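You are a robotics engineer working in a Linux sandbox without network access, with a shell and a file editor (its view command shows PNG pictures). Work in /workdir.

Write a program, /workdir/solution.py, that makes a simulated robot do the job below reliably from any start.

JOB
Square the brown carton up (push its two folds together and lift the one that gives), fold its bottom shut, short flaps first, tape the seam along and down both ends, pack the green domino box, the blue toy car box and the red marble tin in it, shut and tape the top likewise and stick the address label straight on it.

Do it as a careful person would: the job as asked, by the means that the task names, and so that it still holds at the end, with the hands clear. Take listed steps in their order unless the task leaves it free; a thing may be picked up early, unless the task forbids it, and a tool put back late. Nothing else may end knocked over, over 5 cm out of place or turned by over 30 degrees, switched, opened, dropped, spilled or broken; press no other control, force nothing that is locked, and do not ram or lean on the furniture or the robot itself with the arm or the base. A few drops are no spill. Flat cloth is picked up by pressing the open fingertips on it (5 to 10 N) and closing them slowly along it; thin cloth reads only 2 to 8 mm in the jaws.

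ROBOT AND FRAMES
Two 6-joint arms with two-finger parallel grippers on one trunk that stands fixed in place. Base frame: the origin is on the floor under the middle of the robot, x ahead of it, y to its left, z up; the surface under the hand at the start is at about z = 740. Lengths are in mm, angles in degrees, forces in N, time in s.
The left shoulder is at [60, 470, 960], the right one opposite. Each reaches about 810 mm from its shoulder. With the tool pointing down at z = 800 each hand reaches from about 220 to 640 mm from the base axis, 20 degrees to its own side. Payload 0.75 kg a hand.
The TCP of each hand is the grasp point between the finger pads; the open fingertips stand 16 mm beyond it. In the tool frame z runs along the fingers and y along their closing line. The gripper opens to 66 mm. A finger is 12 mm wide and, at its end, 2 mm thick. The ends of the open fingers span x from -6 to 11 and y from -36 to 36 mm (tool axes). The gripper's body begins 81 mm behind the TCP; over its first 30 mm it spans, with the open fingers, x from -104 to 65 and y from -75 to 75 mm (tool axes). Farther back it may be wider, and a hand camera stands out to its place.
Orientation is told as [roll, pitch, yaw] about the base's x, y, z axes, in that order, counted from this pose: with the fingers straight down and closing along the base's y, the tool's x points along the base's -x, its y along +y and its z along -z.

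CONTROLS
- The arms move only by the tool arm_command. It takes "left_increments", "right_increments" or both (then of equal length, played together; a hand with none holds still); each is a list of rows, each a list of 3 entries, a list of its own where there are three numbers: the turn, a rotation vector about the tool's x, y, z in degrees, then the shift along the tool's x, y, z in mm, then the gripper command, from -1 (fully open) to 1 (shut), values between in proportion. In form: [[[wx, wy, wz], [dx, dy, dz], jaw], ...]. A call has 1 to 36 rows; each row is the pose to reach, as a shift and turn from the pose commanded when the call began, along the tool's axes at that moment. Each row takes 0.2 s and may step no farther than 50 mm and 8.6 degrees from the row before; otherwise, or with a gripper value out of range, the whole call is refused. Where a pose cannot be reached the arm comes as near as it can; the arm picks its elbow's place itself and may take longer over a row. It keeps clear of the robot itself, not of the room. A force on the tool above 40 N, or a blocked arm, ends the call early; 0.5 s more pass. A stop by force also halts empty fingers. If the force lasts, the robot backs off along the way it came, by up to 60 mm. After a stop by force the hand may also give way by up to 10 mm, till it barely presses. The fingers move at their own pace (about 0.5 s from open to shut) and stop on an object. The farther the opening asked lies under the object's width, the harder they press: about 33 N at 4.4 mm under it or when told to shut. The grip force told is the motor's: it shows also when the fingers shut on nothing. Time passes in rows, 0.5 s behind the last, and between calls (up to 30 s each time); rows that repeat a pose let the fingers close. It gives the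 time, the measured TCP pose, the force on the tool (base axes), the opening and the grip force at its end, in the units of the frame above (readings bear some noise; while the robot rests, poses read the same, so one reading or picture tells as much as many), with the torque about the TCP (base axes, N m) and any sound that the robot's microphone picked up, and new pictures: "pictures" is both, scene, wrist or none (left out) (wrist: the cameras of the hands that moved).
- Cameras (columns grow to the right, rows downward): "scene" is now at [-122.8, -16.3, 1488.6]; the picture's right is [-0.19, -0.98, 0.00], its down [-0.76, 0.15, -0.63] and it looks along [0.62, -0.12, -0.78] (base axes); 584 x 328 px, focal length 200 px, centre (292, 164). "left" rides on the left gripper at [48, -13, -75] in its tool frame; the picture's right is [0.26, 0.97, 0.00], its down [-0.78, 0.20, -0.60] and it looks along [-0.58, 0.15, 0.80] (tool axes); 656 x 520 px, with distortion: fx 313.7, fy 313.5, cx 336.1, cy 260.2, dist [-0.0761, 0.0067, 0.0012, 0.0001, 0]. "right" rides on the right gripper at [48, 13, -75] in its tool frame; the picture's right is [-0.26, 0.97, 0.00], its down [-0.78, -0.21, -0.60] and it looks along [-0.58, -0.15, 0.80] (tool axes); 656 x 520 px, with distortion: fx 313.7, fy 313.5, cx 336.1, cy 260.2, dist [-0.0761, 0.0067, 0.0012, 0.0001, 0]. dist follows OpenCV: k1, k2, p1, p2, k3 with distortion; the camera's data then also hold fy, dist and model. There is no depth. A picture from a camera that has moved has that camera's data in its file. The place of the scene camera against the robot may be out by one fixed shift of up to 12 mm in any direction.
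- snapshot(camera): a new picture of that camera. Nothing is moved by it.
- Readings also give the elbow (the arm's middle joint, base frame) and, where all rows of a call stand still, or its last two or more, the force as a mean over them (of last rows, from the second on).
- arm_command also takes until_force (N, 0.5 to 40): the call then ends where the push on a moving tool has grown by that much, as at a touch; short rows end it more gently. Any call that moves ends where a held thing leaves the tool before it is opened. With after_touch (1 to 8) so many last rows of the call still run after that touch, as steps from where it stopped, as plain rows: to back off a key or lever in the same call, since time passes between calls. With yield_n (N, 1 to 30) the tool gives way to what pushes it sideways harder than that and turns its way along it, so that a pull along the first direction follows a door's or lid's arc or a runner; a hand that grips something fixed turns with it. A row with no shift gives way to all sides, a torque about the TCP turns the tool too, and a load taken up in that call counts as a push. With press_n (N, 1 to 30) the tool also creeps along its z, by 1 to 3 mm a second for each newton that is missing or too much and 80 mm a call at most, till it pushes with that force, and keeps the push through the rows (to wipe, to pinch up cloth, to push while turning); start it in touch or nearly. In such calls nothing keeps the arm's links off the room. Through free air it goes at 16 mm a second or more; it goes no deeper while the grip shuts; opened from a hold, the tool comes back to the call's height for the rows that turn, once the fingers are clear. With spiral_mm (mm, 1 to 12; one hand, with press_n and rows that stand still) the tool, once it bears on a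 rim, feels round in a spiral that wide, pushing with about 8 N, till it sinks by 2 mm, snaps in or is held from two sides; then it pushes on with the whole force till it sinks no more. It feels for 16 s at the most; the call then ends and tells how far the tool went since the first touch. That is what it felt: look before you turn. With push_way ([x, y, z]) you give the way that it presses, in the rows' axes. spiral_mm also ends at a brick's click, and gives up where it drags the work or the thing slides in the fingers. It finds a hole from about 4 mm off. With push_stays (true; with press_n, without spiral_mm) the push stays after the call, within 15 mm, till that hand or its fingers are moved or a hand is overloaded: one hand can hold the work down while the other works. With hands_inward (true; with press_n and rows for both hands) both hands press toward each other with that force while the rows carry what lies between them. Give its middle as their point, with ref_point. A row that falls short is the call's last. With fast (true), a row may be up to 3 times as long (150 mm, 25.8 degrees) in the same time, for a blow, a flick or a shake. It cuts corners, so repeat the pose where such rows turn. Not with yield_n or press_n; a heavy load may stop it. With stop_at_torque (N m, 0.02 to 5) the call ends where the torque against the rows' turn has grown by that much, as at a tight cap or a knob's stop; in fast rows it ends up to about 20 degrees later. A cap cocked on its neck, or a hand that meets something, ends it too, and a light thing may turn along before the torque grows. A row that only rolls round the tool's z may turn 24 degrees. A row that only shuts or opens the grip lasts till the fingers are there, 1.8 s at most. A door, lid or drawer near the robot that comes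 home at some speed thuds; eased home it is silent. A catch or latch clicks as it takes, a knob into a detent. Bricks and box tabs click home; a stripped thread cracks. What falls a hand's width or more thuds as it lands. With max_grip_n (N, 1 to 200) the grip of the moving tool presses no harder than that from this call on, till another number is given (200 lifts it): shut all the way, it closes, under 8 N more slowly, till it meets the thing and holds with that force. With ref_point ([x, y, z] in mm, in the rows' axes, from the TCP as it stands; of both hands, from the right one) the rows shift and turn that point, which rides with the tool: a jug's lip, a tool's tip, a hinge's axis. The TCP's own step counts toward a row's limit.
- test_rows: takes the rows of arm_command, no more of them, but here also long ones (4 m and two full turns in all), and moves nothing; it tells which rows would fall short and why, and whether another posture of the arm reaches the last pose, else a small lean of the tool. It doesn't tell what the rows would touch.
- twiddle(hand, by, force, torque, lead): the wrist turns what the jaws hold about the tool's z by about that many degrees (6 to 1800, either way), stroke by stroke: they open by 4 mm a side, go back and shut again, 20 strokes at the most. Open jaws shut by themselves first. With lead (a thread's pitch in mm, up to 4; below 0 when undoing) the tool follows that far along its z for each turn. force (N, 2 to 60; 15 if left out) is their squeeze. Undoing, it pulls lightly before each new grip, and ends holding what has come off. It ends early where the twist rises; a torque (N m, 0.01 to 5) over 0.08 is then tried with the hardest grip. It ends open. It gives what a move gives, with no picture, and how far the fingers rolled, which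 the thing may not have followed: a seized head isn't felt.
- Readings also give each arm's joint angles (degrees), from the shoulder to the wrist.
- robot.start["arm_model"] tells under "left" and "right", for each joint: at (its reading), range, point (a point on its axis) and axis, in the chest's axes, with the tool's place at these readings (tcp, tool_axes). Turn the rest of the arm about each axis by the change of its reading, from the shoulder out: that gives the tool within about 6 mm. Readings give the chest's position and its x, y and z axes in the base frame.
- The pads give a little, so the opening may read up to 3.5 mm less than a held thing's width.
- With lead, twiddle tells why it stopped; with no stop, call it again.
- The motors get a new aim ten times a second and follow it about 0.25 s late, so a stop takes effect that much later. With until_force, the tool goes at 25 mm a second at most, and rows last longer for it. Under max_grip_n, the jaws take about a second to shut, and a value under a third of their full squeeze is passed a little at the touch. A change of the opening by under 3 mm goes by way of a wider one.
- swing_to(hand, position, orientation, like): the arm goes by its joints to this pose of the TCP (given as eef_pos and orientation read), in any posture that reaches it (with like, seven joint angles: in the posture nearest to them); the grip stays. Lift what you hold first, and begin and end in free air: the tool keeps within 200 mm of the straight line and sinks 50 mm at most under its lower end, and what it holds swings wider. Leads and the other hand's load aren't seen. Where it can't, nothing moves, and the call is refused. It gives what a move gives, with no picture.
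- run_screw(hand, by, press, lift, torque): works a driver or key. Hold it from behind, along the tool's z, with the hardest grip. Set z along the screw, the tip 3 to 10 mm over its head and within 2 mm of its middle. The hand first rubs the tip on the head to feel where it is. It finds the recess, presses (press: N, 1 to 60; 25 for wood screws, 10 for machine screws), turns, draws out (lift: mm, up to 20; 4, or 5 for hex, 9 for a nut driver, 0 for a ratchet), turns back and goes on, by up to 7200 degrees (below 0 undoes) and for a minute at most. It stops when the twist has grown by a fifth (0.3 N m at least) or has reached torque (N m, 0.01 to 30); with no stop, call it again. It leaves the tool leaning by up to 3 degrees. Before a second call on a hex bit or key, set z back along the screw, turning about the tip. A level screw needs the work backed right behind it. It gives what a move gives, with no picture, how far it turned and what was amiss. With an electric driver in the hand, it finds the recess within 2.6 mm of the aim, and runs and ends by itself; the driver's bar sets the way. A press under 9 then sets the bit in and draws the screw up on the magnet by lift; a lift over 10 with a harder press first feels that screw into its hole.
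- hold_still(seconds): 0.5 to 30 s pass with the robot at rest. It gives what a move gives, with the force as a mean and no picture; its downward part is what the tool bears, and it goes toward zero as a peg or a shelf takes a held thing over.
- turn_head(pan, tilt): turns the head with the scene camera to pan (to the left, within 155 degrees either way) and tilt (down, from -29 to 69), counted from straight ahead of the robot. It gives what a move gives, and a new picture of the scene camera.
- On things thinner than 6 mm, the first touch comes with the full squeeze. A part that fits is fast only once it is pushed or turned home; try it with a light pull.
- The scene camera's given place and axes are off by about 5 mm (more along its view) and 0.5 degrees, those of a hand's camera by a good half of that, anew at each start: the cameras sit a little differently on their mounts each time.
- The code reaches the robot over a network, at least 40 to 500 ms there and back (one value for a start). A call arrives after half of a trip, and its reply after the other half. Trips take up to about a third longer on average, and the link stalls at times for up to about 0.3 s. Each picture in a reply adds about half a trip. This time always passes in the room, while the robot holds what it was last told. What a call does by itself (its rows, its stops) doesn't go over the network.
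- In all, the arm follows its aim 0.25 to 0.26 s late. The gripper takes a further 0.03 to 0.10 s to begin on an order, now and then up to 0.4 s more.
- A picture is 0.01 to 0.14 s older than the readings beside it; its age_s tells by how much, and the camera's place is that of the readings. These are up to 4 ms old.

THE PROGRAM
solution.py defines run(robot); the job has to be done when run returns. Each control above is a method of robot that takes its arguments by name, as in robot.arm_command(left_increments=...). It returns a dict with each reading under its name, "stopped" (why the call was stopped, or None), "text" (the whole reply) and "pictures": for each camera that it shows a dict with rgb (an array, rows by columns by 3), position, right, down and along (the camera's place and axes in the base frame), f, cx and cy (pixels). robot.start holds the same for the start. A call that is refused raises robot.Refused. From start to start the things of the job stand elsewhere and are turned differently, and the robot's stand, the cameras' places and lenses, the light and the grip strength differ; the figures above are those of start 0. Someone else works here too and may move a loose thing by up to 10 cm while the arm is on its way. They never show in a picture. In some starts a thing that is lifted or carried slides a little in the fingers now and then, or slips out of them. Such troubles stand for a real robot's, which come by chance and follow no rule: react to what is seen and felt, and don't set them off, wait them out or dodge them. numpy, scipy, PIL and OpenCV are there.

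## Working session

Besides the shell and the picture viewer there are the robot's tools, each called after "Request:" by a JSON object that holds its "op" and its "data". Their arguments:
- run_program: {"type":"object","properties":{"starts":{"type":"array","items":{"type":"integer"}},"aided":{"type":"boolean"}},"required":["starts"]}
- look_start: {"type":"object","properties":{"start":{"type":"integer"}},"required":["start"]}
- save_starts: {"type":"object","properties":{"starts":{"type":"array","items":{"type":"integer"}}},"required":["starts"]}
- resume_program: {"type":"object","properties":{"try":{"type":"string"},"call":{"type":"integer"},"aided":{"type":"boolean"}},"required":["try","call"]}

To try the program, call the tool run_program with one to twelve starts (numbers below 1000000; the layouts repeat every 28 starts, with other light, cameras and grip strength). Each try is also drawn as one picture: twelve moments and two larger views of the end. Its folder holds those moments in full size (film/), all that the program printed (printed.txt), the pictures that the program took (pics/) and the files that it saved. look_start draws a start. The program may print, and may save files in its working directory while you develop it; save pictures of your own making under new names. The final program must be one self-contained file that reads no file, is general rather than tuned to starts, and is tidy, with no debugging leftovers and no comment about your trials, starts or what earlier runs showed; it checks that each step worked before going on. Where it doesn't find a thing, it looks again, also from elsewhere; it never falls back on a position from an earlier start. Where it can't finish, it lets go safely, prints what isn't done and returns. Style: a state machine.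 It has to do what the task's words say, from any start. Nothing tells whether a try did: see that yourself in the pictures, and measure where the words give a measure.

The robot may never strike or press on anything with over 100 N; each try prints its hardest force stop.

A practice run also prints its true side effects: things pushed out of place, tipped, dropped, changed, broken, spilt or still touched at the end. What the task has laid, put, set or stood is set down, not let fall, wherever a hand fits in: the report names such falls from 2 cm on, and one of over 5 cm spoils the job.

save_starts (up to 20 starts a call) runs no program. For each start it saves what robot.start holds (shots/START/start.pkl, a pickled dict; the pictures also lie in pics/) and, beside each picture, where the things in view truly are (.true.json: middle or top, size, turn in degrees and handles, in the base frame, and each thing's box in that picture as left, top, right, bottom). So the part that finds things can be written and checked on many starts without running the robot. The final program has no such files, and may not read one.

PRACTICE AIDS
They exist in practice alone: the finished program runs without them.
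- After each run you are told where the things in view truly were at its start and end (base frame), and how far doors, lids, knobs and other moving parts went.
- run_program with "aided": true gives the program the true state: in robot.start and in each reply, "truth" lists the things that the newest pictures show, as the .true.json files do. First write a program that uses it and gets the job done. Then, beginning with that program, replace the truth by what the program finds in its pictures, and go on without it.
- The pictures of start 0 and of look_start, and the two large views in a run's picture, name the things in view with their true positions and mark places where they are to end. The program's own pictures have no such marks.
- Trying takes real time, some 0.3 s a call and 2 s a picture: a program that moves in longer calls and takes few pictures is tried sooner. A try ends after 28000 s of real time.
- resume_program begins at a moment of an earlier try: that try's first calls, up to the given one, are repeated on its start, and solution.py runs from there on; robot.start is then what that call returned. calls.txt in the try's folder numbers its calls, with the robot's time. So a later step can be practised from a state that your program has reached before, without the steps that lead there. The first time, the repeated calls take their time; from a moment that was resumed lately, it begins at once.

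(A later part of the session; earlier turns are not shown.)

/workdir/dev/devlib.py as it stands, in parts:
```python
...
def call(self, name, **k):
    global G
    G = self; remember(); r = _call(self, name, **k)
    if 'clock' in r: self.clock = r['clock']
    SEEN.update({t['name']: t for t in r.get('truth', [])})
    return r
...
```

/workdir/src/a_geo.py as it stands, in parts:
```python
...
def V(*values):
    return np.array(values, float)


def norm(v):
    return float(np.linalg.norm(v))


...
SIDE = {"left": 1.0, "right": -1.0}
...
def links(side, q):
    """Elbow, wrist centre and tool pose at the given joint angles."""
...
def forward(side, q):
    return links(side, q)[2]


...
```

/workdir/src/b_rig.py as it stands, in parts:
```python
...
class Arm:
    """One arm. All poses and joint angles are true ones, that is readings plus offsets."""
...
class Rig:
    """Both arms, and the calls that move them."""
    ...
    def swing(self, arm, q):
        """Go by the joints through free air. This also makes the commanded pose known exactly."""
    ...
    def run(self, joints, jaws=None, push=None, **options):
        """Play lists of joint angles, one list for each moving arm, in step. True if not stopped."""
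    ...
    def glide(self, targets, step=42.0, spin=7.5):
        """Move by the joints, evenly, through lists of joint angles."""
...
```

View /workdir/view/a.png

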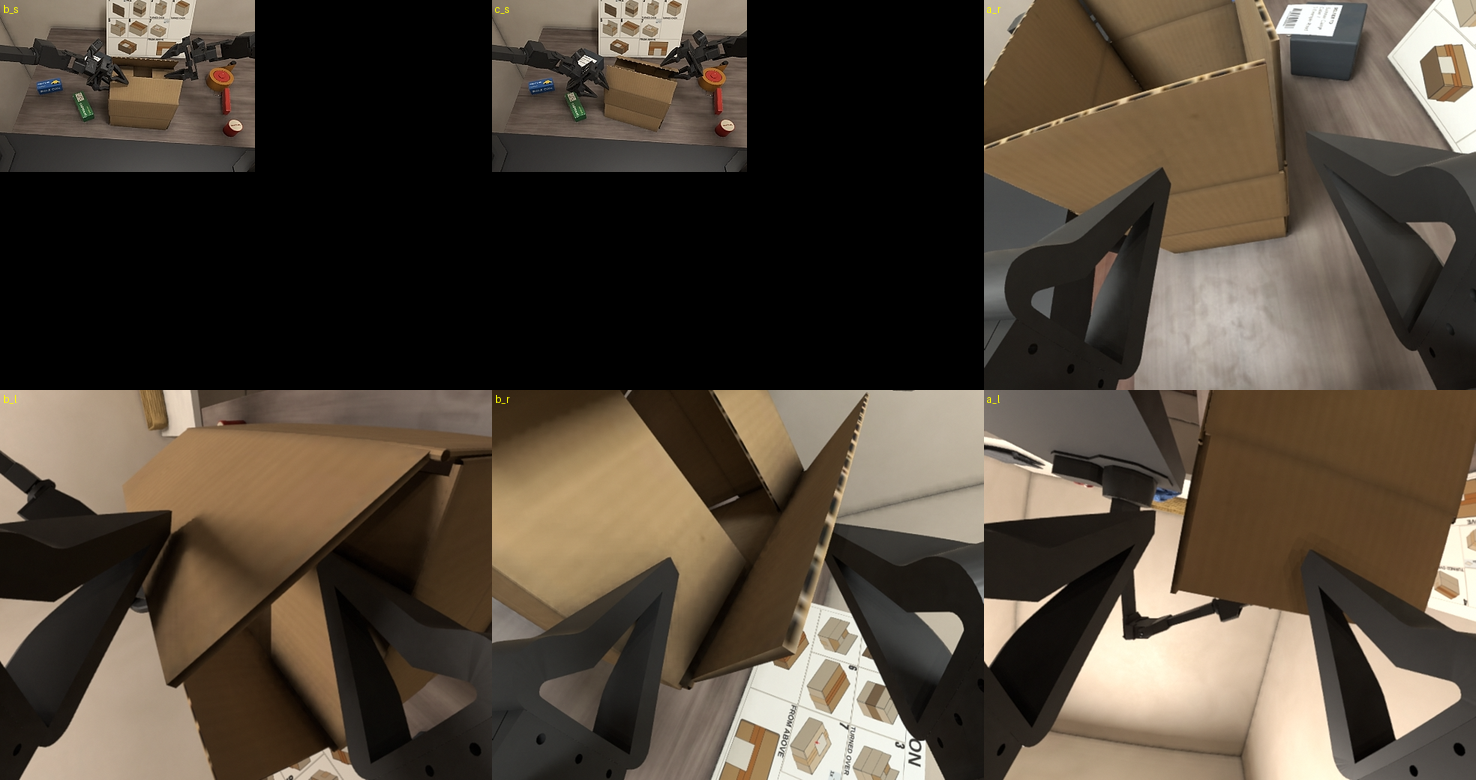

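```bash
cd /workdir; cat tools/errs.py; python3 tools/errs.py 035 l 108 119;  python3 tools/errs.py 035 r 108 119; python3 tools/errs.py 027 l 112 128
```

```text
exec(open('/workdir/tools/b2.py').read())
H=pickle.load(open(glob.glob('/workdir/runs/%s*/hist.pk'%sys.argv[1])[0],'rb')); k0,k1=int(sys.argv[3]),int(sys.argv[4])
for k,S in H.items():
    if not k0<=k<=k1: continue
    a=unplain(S)['arms'][sys.argv[2]=='r']; q=a['q_read']+a['offsets']; qa=nearest_posture(a['side'],a['aim'],a['q_read'])
    print(k,q.round().astype(int),'err',q-a['q_goal'],'lag',a['q_read']-qa,'play',a['play'],'dp',forward(a['side'],q).p-forward(a['side'],a['q_goal']).p,'F',a['force'].round().astype(int))
108 [ 21  19 125 107  77 -56] err [-0.3  0.1  0.2 -0.1 -0.5 -0.1] lag [ 0.2  2.2 -0.4 -0.3 -0.1 -0.1] play [-1. -1.  1. -1. -1.  1.] dp [ 1.5  1.8 -2.8] F [ 5 -2 -3]
109 [  36    2  125   85   46 -116] err [-0.4  0.3  0.3 -0.2  0.1 -0.6] lag [-0.3  2.1 -0.3 -0.3  0.5  0.1] play [ 1. -1. -1.  1. -1.  1.] dp [ 1.   2.5 -3.5] F [ 4 -3 -1]
110 [  36    1  125   85   45 -115] err [ 0.2 -0.1  0.1 -0.2 -0.4  0.6] lag [-0.1  2.   0.5 -0.9  0.   0.5] play [ 1. -1. -1.  1. -1.  1.] dp [-0.5 -0.2 -0. ] F [ 1  0 -2]
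111 [  36    1  125   85   45 -114] err [ 0.2 -0.2 -0.  -0.2 -0.4  0.7] lag [-0.1  1.9  0.4 -0.9  0.   0.6] play [-1.  1. -1.  1.  1. -1.] dp [-0.2 -0.5  1.3] F [ 2  0 -4]
112 [  36    1  125   85   46 -115] err [-0.1 -0.1 -0.1  0.   0.3 -0.3] lag [ 0.1 -0.   0.3 -0.8 -0.3  0.5] play [-1.  1. -1.  1.  1. -1.] dp [ 0.1 -0.2  2.5] F [-4  3  1]
113 [  36    1  125   85   46 -115] err [-0.1 -0.1 -0.1  0.   0.3 -0.3] lag [ 0.1 -0.   0.3 -0.8 -0.3  0.5] play [-1.  1. -1.  1.  1. -1.] dp [ 0.1 -0.2  2.5] F [-4  3  1]
114 [  36    1  125   85   46 -115] err [-0.1 -0.1 -0.1  0.   0.3 -0.3] lag [ 0.1 -0.   0.3 -0.8 -0.3  0.5] play [-1.  1. -1.  1.  1. -1.] dp [ 0.1 -0.2  2.5] F [-4  3  1]
115 [  46   15  118  100   39 -127] err [ 0.1 -0.9  0.   1.   0.6 -1.2] lag [ 0.  -0.6 -0.4  0.1 -0.1 -0.5] play [ 0.5  1.   1.   1.   1.  -1. ] dp [-1.  -2.   9.8] F [ 1 -1  8]
116 [ 46  14 116  95  38 -97] err [ 0.1 -0.8 -0.2 -0.  -0.1 -0.8] lag [-0.1  1.5  0.2 -0.4  0.2 -0.7] play [ 1. -1. -1. -1. -1.  1.] dp [ 0.2 -1.5  8.4] F [-1  2  1]
117 [ 46  14 113  92  39 -69] err [ 0.4 -0.7  0.  -0.1  0.4 -1.7] lag [ 0.6 -0.2  0.5 -0.5  0.1 -1.6] play [-1.   0.8 -1.  -1.   0.2  1. ] dp [-4.6 -2.1  6.1] F [-9  8  6]
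118 [ 45  16 110  88  40 -40] err [ 0.8 -0.5  0.3 -0.2  0.7 -1.5] lag [ 1.  -0.2  0.8 -0.6  0.1 -1.3] play [-1.  1. -1. -1.  1.  1.] dp [-9.7 -2.9  3.2] F [-10   6   3]
119 [ 45  16 110  88  40 -40] err [ 0.8 -0.5  0.3 -0.2  0.7 -1.5] lag [ 1.  -0.2  0.8 -0.6  0.1 -1.3] play [-1.  1. -1. -1.  1.  1.] dp [-9.7 -2.9  3.2] F [-10   6   3]
108 [  0  17 129  90  90 -56] err [ 0.1  0.5 -0.1 -0.3  0.4 -0. ] lag [ 0.3  2.2  0.3 -0.1 -0.5 -0.3] play [-1.  -1.  -0.1 -1.   1.   1. ] dp [-1.3  0.4 -2. ] F [-1  1 -4]
109 [ 11  14 108  70  67  65] err [ 0.   0.2 -0.2 -0.4  0.1 -0. ] lag [-0.1  2.   0.6 -0.2  0.1 -0.3] play [ 1. -1. -1. -1. -1.  1.] dp [ 0.2 -0.  -0.9] F [ 0 -1 -3]
110 [ 11  14 108  70  67  65] err [ 0.   0.2 -0.3 -0.5 -0.   0.3] lag [-0.1  2.   0.5 -0.3  0.  -0. ] play [ 1. -1.  1.  1. -1. -1.] dp [ 0.8 -0.2 -0.8] F [ 0 -1 -2]
111 [ 11  14 108  70  67  65] err [ 0.1  0.1 -0.2 -0.1 -0.1 -0. ] lag [-0.   2.1 -0.4 -0.6 -0.1  0.4] play [ 1. -1.  1.  1. -1. -1.] dp [0.8 0.9 0.3] F [6 1 0]
112 [ 11  14 108  70  67  65] err [ 0.1  0.1  0.1  0.  -0.1 -0.3] lag [ 0.1  2.1 -0.3 -0.5 -0.1  0.1] play [ 1. -1.  1.  1. -1. -1.] dp [-0.4  0.8 -1. ] F [ 6  2 -2]
113 [ 11  14 108  70  67  65] err [ 0.1  0.1  0.1  0.  -0.1 -0.3] lag [ 0.1  2.1 -0.3 -0.5 -0.1  0.1] play [ 1. -1.  1.  1. -1. -1.] dp [-0.4  0.8 -1. ] F [ 6  2 -2]
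114 [ 11  14 108  70  67  65] err [ 0.1  0.1  0.1  0.  -0.1 -0.3] lag [ 0.1  2.1 -0.3 -0.5 -0.1  0.1] play [ 1. -1.  1.  1. -1. -1.] dp [-0.4  0.8 -1. ] F [ 6  2 -2]
115 [ 21  22 106  79  58  60] err [ 0.1 -0.1 -0.2  0.5  0.4  0.4] lag [ 0.2  0.  -0.6  0.   0.5  0.9] play [ 0.5  1.   1.   1.  -1.  -1. ] dp [-0.2  2.   3.6] F [2 1 6]
116 [ 22  20 106  78  57  38] err [-0.3 -0.4 -0.3  0.   0.3  0.9] lag [-0.4  1.9  0.1  0.   0.4  1.4] play [ 1.  -1.  -0.8 -1.  -1.  -1. ] dp [ 2.6 -1.4  5.3] F [ 2 -1  0]
117 [ 22  18 107  78  56  16] err [-1.  -0.4  0.1  0.5 -0.6  1.9] lag [-1.   1.8 -0.3  0.4 -0.5  2.3] play [ 1.  -1.   1.  -0.8 -1.  -1. ] dp [ 7.6 -6.2  3. ] F [12 -2  2]
118 [ 23  16 109  79  55 -10] err [-1.3 -0.1 -0.1  0.6 -0.2  1.3] lag [-1.3  2.  -0.5  0.1 -0.2  1.8] play [ 1. -1.  1.  1. -1. -1.] dp [ 9.2 -7.1  2.4] F [12 -2  0]
119 [ 23  16 109  79  55 -10] err [-1.3 -0.1 -0.1  0.6 -0.2  1.3] lag [-1.3  2.  -0.5  0.1 -0.2  1.8] play [ 1. -1.  1.  1. -1. -1.] dp [ 9.2 -7.1  2.4] F [12 -2  0]
112 [ 40  10  95  29  57 119] err [ 0.1 -0.2 -0.1  0.2  0.1  0.1] lag [-0.   0.1  0.2 -0.1 -0.5 -0.3] play [ 1.  1. -1.  1.  1.  1.] dp [-0.9 -1.1  2.8] F [0 0 2]
113 [ 42  12  91  27  57 122] err [-0.  -0.2  0.2 -0.3  0.5  0.1] lag [-0.1  0.1  0.6 -0.1  0.1 -0.2] play [ 1.   1.  -1.  -1.   0.4  1. ] dp [-1.9  2.2 -0.7] F [-5  5 -2]
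114 [ 48  22  79  20  61 132] err [-0.6 -0.6  0.8 -0.3  0.5  0.1] lag [-0.7 -0.1  1.1 -0.1 -0.2 -0.2] play [ 1.  1. -1. -1.  1.  1.] dp [ 1.7  7.4 -0.3] F [-6 10 -1]
115 [ 42  13  91  28  57 122] err [-0.1  0.2  0.  -0.2  0.5  0.2] lag [ 0.2  2.6 -0.5 -0.5  0.7  0.5] play [-1. -1.  1.  1. -1. -1.] dp [-0.5  1.8 -2.7] F [ 5 -6  1]
116 [ 42  13  92  28  57 122] err [-0.2  0.   0.3 -0.2  0.4  0.2] lag [ 0.1  2.4 -0.2 -0.5  0.6  0.5] play [-1. -1.  1.  1. -1. -1.] dp [-0.6  3.1 -2.8] F [ 5 -4  1]
117 [ 51  29  73  15  61 136] err [-0.4 -1.   0.7 -0.1  0.3 -0.1] lag [-0.5 -0.4  1.   0.1 -0.2 -0.4] play [ 1.   1.  -1.  -1.   0.7  1. ] dp [0.8 5.1 4.8] F [-3  6  3]
118 [ 45  17  85  24  59 127] err [-0.   0.1  0.2 -0.2  0.3  0.2] lag [ 0.3  2.6 -0.4 -0.6  0.5  0.4] play [-1. -1.  1.  1. -1. -1.] dp [-0.9  1.6 -2.5] F [ 6 -6  1]
119 [ 45  16  85  24  59 127] err [-0.1 -0.1  0.4 -0.1  0.2  0.2] lag [ 0.2  2.4 -0.2 -0.5  0.4  0.4] play [-1. -1.  1.  1. -1. -1.] dp [-0.8  2.4 -1.8] F [ 5 -5  0]
120 [ 52  33  69  10  66 141] err [ 0.  -0.8  0.4 -0.1  0.3  0.4] lag [-0.1 -0.2  0.7  0.1 -0.4  0.1] play [ 1.  1. -1. -1.  1.  1.] dp [-1.2  1.8  5.1] F [-5  7  2]
121 [ 47  21  80  21  60 131] err [-0.1  0.2  0.3 -0.1  0.   0.1] lag [ 0.2  2.8 -0.3 -0.4  0.2  0.3] play [-1. -1.  1.  1. -1. -1.] dp [ 0.2  1.6 -3.7] F [ 6 -7  1]
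122 [ 47  21  80  21  60 131] err [-0.2 -0.2  0.7  0.  -0.1 -0. ] lag [ 0.1  2.4  0.1 -0.3  0.1  0.2] play [-1. -1.  1.  1. -1. -1.] dp [-0.2  3.  -2.4] F [ 6 -5  0]
123 [ 53  35  67   8  68 142] err [-0.  -0.9  0.5 -0.1 -0.1  0.3] lag [-0.1 -0.3  0.9  0.1 -0.8 -0. ] play [ 1.  1. -1. -1.  1.  1.] dp [-0.5  1.1  5.9] F [-5  7  2]
124 [ 49  23  77  19  61 133] err [-0.   0.1  0.3 -0.   0.1 -0.2] lag [ 0.3  2.8 -0.3 -0.3  0.3  0. ] play [-1. -1.  1.  1. -1. -1.] dp [-0.7  1.2 -3.1] F [ 5 -7  0]
125 [ 49  23  77  19  61 133] err [-0.1 -0.1  0.6  0.2  0.  -0.3] lag [ 0.2  2.6  0.  -0.1  0.2 -0.1] play [-1. -1.  1.  1. -1. -1.] dp [-1.   2.1 -2.8] F [ 4 -6  0]
126 [ 54  37  65   5  72 143] err [ 0.  -0.6  0.   0.2  0.4  0.2] lag [-0.1  0.1  0.3  0.4 -0.3 -0.1] play [ 1.  1. -1. -1.  1.  1.] dp [-1.1  0.1  5.3] F [-4  6  1]
127 [ 50  26  75  18  61 135] err [-0.1 -0.   0.3 -0.1  0.  -0. ] lag [ 0.2  2.7 -0.2 -0.4  0.3  0.2] play [-1. -1.  1.  1. -1. -1.] dp [ 0.2  1.9 -2. ] F [ 6 -7  0]
128 [ 50  26  75  18  61 134] err [-0.2 -0.2  0.5 -0.   0.  -0.2] lag [ 0.1  2.5 -0.  -0.3  0.3  0. ] play [-1. -1.  1.  1. -1. -1.] dp [ 0.2  2.9 -1.3] F [ 4 -6  0]
```

```bash
cd /workdir; cat > dev/e18.py <<'E'
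def main(robot):
    global G
    G = g = Rig(robot); L, R = g.arms; rng = np.random.default_rng(1); D = []
    Arm.lag = lambda self, q, play: np.zeros(6)
    def sample(a):
        while True:
            q = rng.uniform((0, -15, 40, -110, 25, -150), (55, 55, 140, 110, 100, 150)); P = forward(a.side, q)
            if 230 < P.p[0] < 620 and SIDE[a.side] * P.p[1] > 130 and 940 < P.p[2] < 1150 and links(a.side, q)[1][2] > 960 and P.R[2, 2] < 0.1 and norm((q - a.q_goal)[[3, 5]]) < 120: return q
    def rec(kind, last):
        for a in g.arms: D.append(dict(side=a.side, kind=kind, cmd=a.q_goal.copy(), q=a.q_read.copy(), step=last[a], F=a.force, T=a.torque, t=g.clock))
    for a in g.arms: g.swing(a, V(25, 0, 90, 0, 70, 0))
    for k in range(20):
        Q = {a: sample(a) for a in g.arms}; last = {a: Q[a] - a.q_goal for a in g.arms}
        g.glide(Q); rec('fast', last)
        if k % 5 == 0: g.call('hold_still', seconds=3); rec('hold', last)
        d = {a: rng.choice((-1, 1), 6) * V(2, 4.5, 3, 3, 3, 3) for a in g.arms}
        for n, sg in ((5, 1), (3 if k % 2 else 8, -1)):
            g.run({a: [a.q_goal + sg * d[a] * t / n for t in range(1, n + 1)] for a in g.arms}); rec('slow%d' % n, {a: sg * d[a] for a in g.arms})
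    pickle.dump(D, open('lag.pk', 'wb'))
E
tools/mk e18.py
```

```text
built 19:11:17
```

Request:
{"op": "run_program", "data": {"starts": [7,0,3]}}

```text
start 7: the program ran to its end; ended at 179 s after 66 calls; force stops 0; side effects: none; picture: runs/036_start7/film.png
truly, at the start (base frame, mm): brown carton middle [426.0, -65.0, 742.0], turned -90.0 degrees; green domino box middle [370.0, 183.0, 758.0], turned 28.0 degrees; brown carton inside top [381.0, -65.0, 828.0], turned -90.0 degrees; blue toy car box middle [471.0, 357.0, 760.0], turned -71.0 degrees; red marble tin middle [294.0, -446.0, 766.0], turned -81.0 degrees; address label middle [579.0, 170.0, 815.0], turned -119.0 degrees; brown carton front bottom flap middle [332.0, -65.0, 742.0], turned to 0.0 degrees (shut 90.0, open 0.0); brown carton left bottom flap middle [336.0, -29.0, 749.0], turned to 0.0 degrees (shut 90.0, open 0.0); brown carton back bottom flap middle [332.0, -234.0, 752.0], turned to 0.0 degrees (shut 90.0, open 0.0); brown carton left wall middle [426.0, -30.0, 749.0], turned to 2.0 degrees (shut 90.0, open 0.0); brown carton back wall middle [425.0, -235.0, 752.0], turned to 178.0 degrees (shut 90.0, open 0.0); brown carton front top flap middle [520.0, -65.0, 742.0], turned to 0.0 degrees (shut 90.0, open 0.0); brown carton left top flap middle [516.0, -30.0, 749.0], turned to 0.0 degrees (shut 90.0, open 0.0); brown carton back top flap middle [519.0, -235.0, 752.0], turned to 0.0 degrees (shut 90.0, open 0.0); label feeder middle [607.0, 154.0, 777.0], turned -119.0 degrees; red tape gun middle [521.0, -446.0, 769.0], turned -10.0 degrees
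truly, at the end (base frame, mm): brown carton middle [426.0, -65.0, 742.0], turned -90.0 degrees; green domino box middle [370.0, 183.0, 758.0], turned 28.0 degrees; brown carton inside top [381.0, -65.0, 828.0], turned -90.0 degrees; blue toy car box middle [471.0, 357.0, 760.0], turned -71.0 degrees; red marble tin middle [294.0, -446.0, 766.0], turned -81.0 degrees; address label middle [579.0, 170.0, 815.0], turned -119.0 degrees; brown carton back bottom flap middle [332.0, -234.0, 752.0], turned to 0.0 degrees (shut 90.0, open 0.0); brown carton back wall middle [425.0, -235.0, 752.0], turned to 178.0 degrees (shut 90.0, open 0.0); brown carton front bottom flap middle [332.0, -65.0, 742.0], turned to 0.0 degrees (shut 90.0, open 0.0); brown carton left bottom flap middle [336.0, -29.0, 749.0], turned to 0.0 degrees (shut 90.0, open 0.0); brown carton back top flap middle [519.0, -235.0, 752.0], turned to 0.0 degrees (shut 90.0, open 0.0); brown carton left wall middle [426.0, -30.0, 749.0], turned to 2.0 degrees (shut 90.0, open 0.0); brown carton front top flap middle [520.0, -65.0, 742.0], turned to 0.0 degrees (shut 90.0, open 0.0); brown carton left top flap middle [516.0, -30.0, 749.0], turned to 0.0 degrees (shut 90.0, open 0.0); red tape gun middle [521.0, -446.0, 769.0], turned -10.0 degrees
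truly, parts that move: brown carton front bottom flap turns from 90 (shut) to 0 (open) degrees: 0 at the start, 0 to 0 on the way, 0 at the end; brown carton left bottom flap turns from 90 (shut) to 0 (open) degrees: 0 at the start, 0 to 0 on the way, 0 at the end; brown carton back bottom flap turns from 90 (shut) to 0 (open) degrees: 0 at the start, 0 to 0 on the way, 0 at the end; brown carton left wall turns from 90 (shut) to 0 (open) degrees: 2 at the start, 2 to 2 on the way, 2 at the end; brown carton back wall turns from 90 (shut) to 0 (open) degrees: 178 at the start, 178 to 178 on the way, 178 at the end; brown carton front top flap turns from 90 (shut) to 0 (open) degrees: 0 at the start, 0 to 0 on the way, 0 at the end; brown carton left top flap turns from 90 (shut) to 0 (open) degrees: 0 at the start, 0 to 0 on the way, 0 at the end; brown carton back top flap turns from 90 (shut) to 0 (open) degrees: 0 at the start, 0 to 0 on the way, 0 at the end

start 0: the program ran to its end; ended at 160 s after 66 calls; force stops 0; side effects: none; picture: runs/036_start0/film.png
truly, at the start (base frame, mm): brown carton middle [419.0, -63.0, 742.0], turned -74.0 degrees; green domino box middle [451.0, 163.0, 758.0], turned 131.0 degrees; brown carton inside top [376.0, -76.0, 828.0], turned -74.0 degrees; blue toy car box middle [504.0, 304.0, 760.0], turned 11.0 degrees; red marble tin middle [321.0, -396.0, 766.0], turned -101.0 degrees; address label middle [606.0, 181.0, 815.0], turned -103.0 degrees; brown carton back bottom flap middle [377.0, -253.0, 752.0], turned to 0.0 degrees (shut 90.0, open 0.0); brown carton back wall middle [467.0, -226.0, 752.0], turned to 178.0 degrees (shut 90.0, open 0.0); brown carton left wall middle [409.0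, -30.0, 749.0], turned to 2.0 degrees (shut 90.0, open 0.0); brown carton left bottom flap middle [323.0, -55.0, 749.0], turned to 0.0 degrees (shut 90.0, open 0.0); brown carton front bottom flap middle [329.0, -90.0, 742.0], turned to 0.0 degrees (shut 90.0, open 0.0); brown carton left top flap middle [496.0, -4.0, 749.0], turned to 0.0 degrees (shut 90.0, open 0.0); brown carton back top flap middle [557.0, -200.0, 752.0], turned to 0.0 degrees (shut 90.0, open 0.0); brown carton front top flap middle [509.0, -37.0, 742.0], turned to 0.0 degrees (shut 90.0, open 0.0); label feeder middle [638.0, 174.0, 777.0], turned -103.0 degrees; red tape gun middle [549.0, -453.0, 769.0], turned -7.0 degrees
truly, at the end (base frame, mm): brown carton middle [419.0, -63.0, 742.0], turned -74.0 degrees; green domino box middle [451.0, 163.0, 758.0], turned 131.0 degrees; brown carton inside top [376.0, -76.0, 828.0], turned -74.0 degrees; blue toy car box middle [504.0, 304.0, 760.0], turned 11.0 degrees; red marble tin middle [321.0, -396.0, 766.0], turned -101.0 degrees; address label middle [606.0, 181.0, 815.0], turned -103.0 degrees; brown carton back bottom flap middle [377.0, -253.0, 752.0], turned to 0.0 degrees (shut 90.0, open 0.0); brown carton back wall middle [467.0, -226.0, 752.0], turned to 178.0 degrees (shut 90.0, open 0.0); brown carton front bottom flap middle [329.0, -90.0, 742.0], turned to 0.0 degrees (shut 90.0, open 0.0); brown carton left bottom flap middle [323.0, -55.0, 749.0], turned to 0.0 degrees (shut 90.0, open 0.0); brown carton left wall middle [409.0, -30.0, 749.0], turned to 2.0 degrees (shut 90.0, open 0.0); brown carton back top flap middle [557.0, -200.0, 752.0], turned to 0.0 degrees (shut 90.0, open 0.0); brown carton front top flap middle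 [509.0, -37.0, 742.0], turned to 0.0 degrees (shut 90.0, open 0.0); brown carton left top flap middle [496.0, -4.0, 749.0], turned to 0.0 degrees (shut 90.0, open 0.0); red tape gun middle [549.0, -453.0, 769.0], turned -7.0 degrees
truly, parts that move: brown carton back bottom flap turns from 90 (shut) to 0 (open) degrees: 0 at the start, 0 to 0 on the way, 0 at the end; brown carton back wall turns from 90 (shut) to 0 (open) degrees: 178 at the start, 178 to 178 on the way, 178 at the end; brown carton left wall turns from 90 (shut) to 0 (open) degrees: 2 at the start, 2 to 2 on the way, 2 at the end; brown carton left bottom flap turns from 90 (shut) to 0 (open) degrees: 0 at the start, 0 to 0 on the way, 0 at the end; brown carton front bottom flap turns from 90 (shut) to 0 (open) degrees: 0 at the start, 0 to 0 on the way, 0 at the end; brown carton left top flap turns from 90 (shut) to 0 (open) degrees: 0 at the start, 0 to 0 on the way, 0 at the end; brown carton back top flap turns from 90 (shut) to 0 (open) degrees: 0 at the start, 0 to 0 on the way, 0 at the end; brown carton front top flap turns from 90 (shut) to 0 (open) degrees: 0 at the start, 0 to 0 on the way, 0 at the end

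start 3: the program ran to its end; ended at 163 s after 66 calls; force stops 0; side effects: none; picture: runs/036_start3/film.png
truly, at the start (base frame, mm): brown carton middle [428.0, -24.0, 742.0], turned -80.0 degrees; green domino box middle [480.0, 151.0, 758.0], turned -5.0 degrees; brown carton inside top [384.0, -32.0, 828.0], turned -80.0 degrees; blue toy car box middle [446.0, 323.0, 760.0], turned 109.0 degrees; red marble tin middle [402.0, -407.0, 766.0], turned -79.0 degrees; address label middle [624.0, 171.0, 815.0], turned -98.0 degrees; brown carton back bottom flap middle [365.0, -208.0, 752.0], turned to 0.0 degrees (shut 90.0, open 0.0); brown carton left bottom flap middle [333.0, -5.0, 749.0], turned to 0.0 degrees (shut 90.0, open 0.0); brown carton back wall middle [457.0, -192.0, 752.0], turned to 178.0 degrees (shut 90.0, open 0.0); brown carton front bottom flap middle [335.0, -40.0, 742.0], turned to 0.0 degrees (shut 90.0, open 0.0); brown carton left wall middle [422.0, 10.0, 749.0], turned to 2.0 degrees (shut 90.0, open 0.0); brown carton left top flap middle [510.0, 26.0, 749.0], turned to 0.0 degrees (shut 90.0, open 0.0); brown carton back top flap middle [550.0, -175.0, 752.0], turned to 0.0 degrees (shut 90.0, open 0.0); brown carton front top flap middle [520.0, -8.0, 742.0], turned to 0.0 degrees (shut 90.0, open 0.0); label feeder middle [656.0, 167.0, 777.0], turned -98.0 degrees
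truly, at the end (base frame, mm): brown carton middle [428.0, -24.0, 742.0], turned -80.0 degrees; green domino box middle [480.0, 151.0, 758.0], turned -5.0 degrees; brown carton inside top [384.0, -32.0, 828.0], turned -80.0 degrees; blue toy car box middle [446.0, 323.0, 760.0], turned 109.0 degrees; red marble tin middle [402.0, -407.0, 766.0], turned -79.0 degrees; address label middle [624.0, 171.0, 815.0], turned -98.0 degrees; brown carton back bottom flap middle [365.0, -208.0, 752.0], turned to 0.0 degrees (shut 90.0, open 0.0); brown carton back wall middle [457.0, -192.0, 752.0], turned to 178.0 degrees (shut 90.0, open 0.0); brown carton front bottom flap middle [335.0, -40.0, 742.0], turned to 0.0 degrees (shut 90.0, open 0.0); brown carton left bottom flap middle [333.0, -5.0, 749.0], turned to 0.0 degrees (shut 90.0, open 0.0); brown carton back top flap middle [550.0, -175.0, 752.0], turned to 0.0 degrees (shut 90.0, open 0.0); brown carton left wall middle [422.0, 10.0, 749.0], turned to 2.0 degrees (shut 90.0, open 0.0); brown carton front top flap middle [520.0, -8.0, 742.0], turned to 0.0 degrees (shut 90.0, open 0.0); brown carton left top flap middle [510.0, 26.0, 749.0], turned to 0.0 degrees (shut 90.0, open 0.0); red tape gun middle [625.0, -416.0, 769.0], turned 17.0 degrees
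truly, parts that move: brown carton back bottom flap turns from 90 (shut) to 0 (open) degrees: 0 at the start, 0 to 0 on the way, 0 at the end; brown carton left bottom flap turns from 90 (shut) to 0 (open) degrees: 0 at the start, 0 to 0 on the way, 0 at the end; brown carton back wall turns from 90 (shut) to 0 (open) degrees: 178 at the start, 178 to 178 on the way, 178 at the end; brown carton front bottom flap turns from 90 (shut) to 0 (open) degrees: 0 at the start, 0 to 0 on the way, 0 at the end; brown carton left wall turns from 90 (shut) to 0 (open) degrees: 2 at the start, 2 to 2 on the way, 2 at the end; brown carton left top flap turns from 90 (shut) to 0 (open) degrees: 0 at the start, 0 to 0 on the way, 0 at the end; brown carton back top flap turns from 90 (shut) to 0 (open) degrees: 0 at the start, 0 to 0 on the way, 0 at the end; brown carton front top flap turns from 90 (shut) to 0 (open) degrees: 0 at the start, 0 to 0 on the way, 0 at the end
```

```bash
cd /workdir && ls && wc -l src/* dev/* tools/* && cat src/a_geo.py
```

```text
L
__pycache__
dev
pics
runs
shots
solution.py
src
start0
tools
view
  185 src/a_geo.py
  202 src/b_rig.py
   40 src/c_cam.py
  120 dev/devlib.py
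   14 dev/e1.py
   22 dev/e10.py
   26 dev/e11.py
   20 dev/e12.py
   14 dev/e13.py
   13 dev/e14.py
   12 dev/e15.py
   13 dev/e16.py
   29 dev/e17.py
   19 dev/e18.py
   38 dev/e2.py
   28 dev/e3.py
   19 dev/e4.py
   25 dev/e5.py
   13 dev/e6.py
   25 dev/e7.py
   15 dev/e8.py
   33 dev/e9.py
   46 dev/kin.py
   64 dev/lib0.py
   31 tools/b2.py
   68 tools/ba.py
   41 tools/base.py
   42 tools/dry
    6 tools/errs.py
    2 tools/last
   17 tools/lay.py
   10 tools/mk
   18 tools/mont.py
   43 tools/study.py
   28 tools/t.py
   18 tools/t2.py
   40 tools/t3.py
   15 tools/t4.py
   23 tools/t5.py
 1437 total
import numpy as np
import cv2
from scipy import ndimage
from scipy.optimize import least_squares
from scipy.spatial.transform import Rotation

# ---------------------------------------------------------------- geometry

TABLE = 740.0
UP = np.array([0.0, 0.0, 1.0])
TOOL_DOWN = np.diag([-1.0, 1.0, -1.0])


def V(*values):
    return np.array(values, float)


def norm(v):
    return float(np.linalg.norm(v))


def unit(v):
    return np.asarray(v, float) / norm(v)


def wrap(angle, period=360.0):
    return (angle + period / 2) % period - period / 2


def sind(angle):
    return np.sin(np.radians(angle))


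def cosd(angle):
    return np.cos(np.radians(angle))


def heading(v):
    return float(np.degrees(np.arctan2(v[1], v[0])))


def Rx(a):
    c, s = cosd(a), sind(a)
    return np.array([[1, 0, 0], [0, c, -s], [0, s, c]])


def Ry(a):
    c, s = cosd(a), sind(a)
    return np.array([[c, 0, s], [0, 1, 0], [-s, 0, c]])


def Rz(a):
    c, s = cosd(a), sind(a)
    return np.array([[c, -s, 0], [s, c, 0], [0, 0, 1]])


def turn(vector):
    """Rotation matrix of a rotation vector in degrees."""
    return cv2.Rodrigues(np.radians(np.asarray(vector, float)))[0]


def turn_of(R):
    """Rotation vector, in degrees, of a rotation matrix."""
    return Rotation.from_matrix(R).as_rotvec(degrees=True)


def from_rpy(angles):
    return Rz(angles[2]) @ Ry(angles[1]) @ Rx(angles[0]) @ TOOL_DOWN


def to_rpy(R):
    return Rotation.from_matrix(R @ TOOL_DOWN).as_euler("xyz", degrees=True)


def axes(z, x=None, y=None):
    """Axes with the given z, and with x or y as near as can be to the given one."""
    z = unit(z)
    if x is not None:
        y = np.cross(z, x)
    x = unit(np.cross(y, z))
    return np.column_stack([x, np.cross(z, x), z])


class Pose:
    """A rigid frame. pose @ other chains frames; pose.at(...) maps points out of it."""

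    def __init__(self, p, R=None):
        self.p = np.array(p, float)
        self.R = np.eye(3) if R is None else np.array(R, float)

    def __matmul__(self, other):
        return Pose(self.p + self.R @ other.p, self.R @ other.R)

    def __add__(self, shift):
        return Pose(self.p + shift, self.R)

    def __sub__(self, shift):
        return Pose(self.p - shift, self.R)

    def inv(self):
        return Pose(-self.R.T @ self.p, self.R.T)

    def at(self, *point):
        return np.asarray(point[0] if len(point) == 1 else point, float) @ self.R.T + self.p

    def local(self, points):
        return (np.asarray(points, float) - self.p) @ self.R

    def shifted(self, *shift):
        return Pose(self.at(*shift), self.R)

    def turned(self, vector, about):
        R = turn(vector)
        return Pose(about + R @ (self.p - about), R @ self.R)

    def blend(self, other, t):
        return Pose(self.p + t * (other.p - self.p), self.R @ turn(t * turn_of(self.R.T @ other.R)))

    def gap(self, other):
        return norm(self.p - other.p), norm(turn_of(self.R.T @ other.R))

    @property
    def yaw(self):
        return heading(self.R[:, 0])


class Trouble(Exception):
    """A step that did not work out."""


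# ---------------------------------------------------------------- arm kinematics

SHOULDER = {"left": V(60, 470, 960), "right": V(60, -470, 960)}
SIDE = {"left": 1.0, "right": -1.0}
UPPER_ARM, ELBOW_KINK, FOREARM, HAND = 305.94, 11.31, 300.0, 199.8
JOINT_LOW = V(-175, -104, 2, -175, -105, -175)
JOINT_HIGH = V(175, 70, 178, 175, 126, 175)


def links(side, q):
    """Elbow, wrist centre and tool pose at the given joint angles."""
    s = -SIDE[side]
    waist = Rz(s * q[0])
    elbow = SHOULDER[side] + UPPER_ARM * (waist @ Ry(q[1] + ELBOW_KINK))[:, 2]
    forearm = waist @ Ry(q[1] + q[2])
    wrist = elbow + FOREARM * forearm[:, 2]
    R = forearm @ Rz(s * q[3]) @ Ry(q[4]) @ Rz(s * q[5])
    return elbow, wrist, Pose(wrist + HAND * R[:, 2], R)


def forward(side, q):
    return links(side, q)[2]


def levers(side, q):
    """How the TCP moves, in metres a radian, with each joint (one row a joint)."""
    here = forward(side, q).p
    return np.array([forward(side, q + 0.01 * row).p - here for row in np.eye(6)]) / np.radians(10)


def postures(side, pose):
    """The two sets of joint angles that give a tool pose (none if it is too far)."""
    s = -SIDE[side]
    w = pose.p - HAND * pose.R[:, 2] - SHOULDER[side]
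    d = norm(w)
    if not 60 < d < UPPER_ARM + FOREARM - 0.3:
        return []
    lean = np.degrees(np.arctan2(np.hypot(w[0], w[1]), w[2]))
    q2 = lean - ELBOW_KINK - np.degrees(np.arccos((UPPER_ARM**2 + d * d - FOREARM**2) / (2 * UPPER_ARM * d)))
    q3 = lean - q2 + np.degrees(np.arccos((FOREARM**2 + d * d - UPPER_ARM**2) / (2 * FOREARM * d)))
    M = (Rz(heading(w)) @ Ry(q2 + q3)).T @ pose.R
    q4, q6 = heading(M[:, 2]), heading([-M[2, 0], M[2, 1]])
    q5 = np.degrees(np.arccos(np.clip(M[2, 2], -1, 1)))
    return [V(s * heading(w), q2, q3, s * wrap(q4 + flip), sign * q5, s * wrap(q6 + flip))
            for flip, sign in ((0, 1), (180, -1))]


def nearest_posture(side, pose, near):
    options = [near + wrap(q - near) for q in postures(side, pose)]
    return min(options, key=lambda q: norm(q - near)) if options else None


def slack(q):
    """Degrees left to the nearest joint limit; a nearly straight elbow counts as one."""
    return float(min(np.min(q - JOINT_LOW), np.min(JOINT_HIGH - q), q[2] - 22))
```

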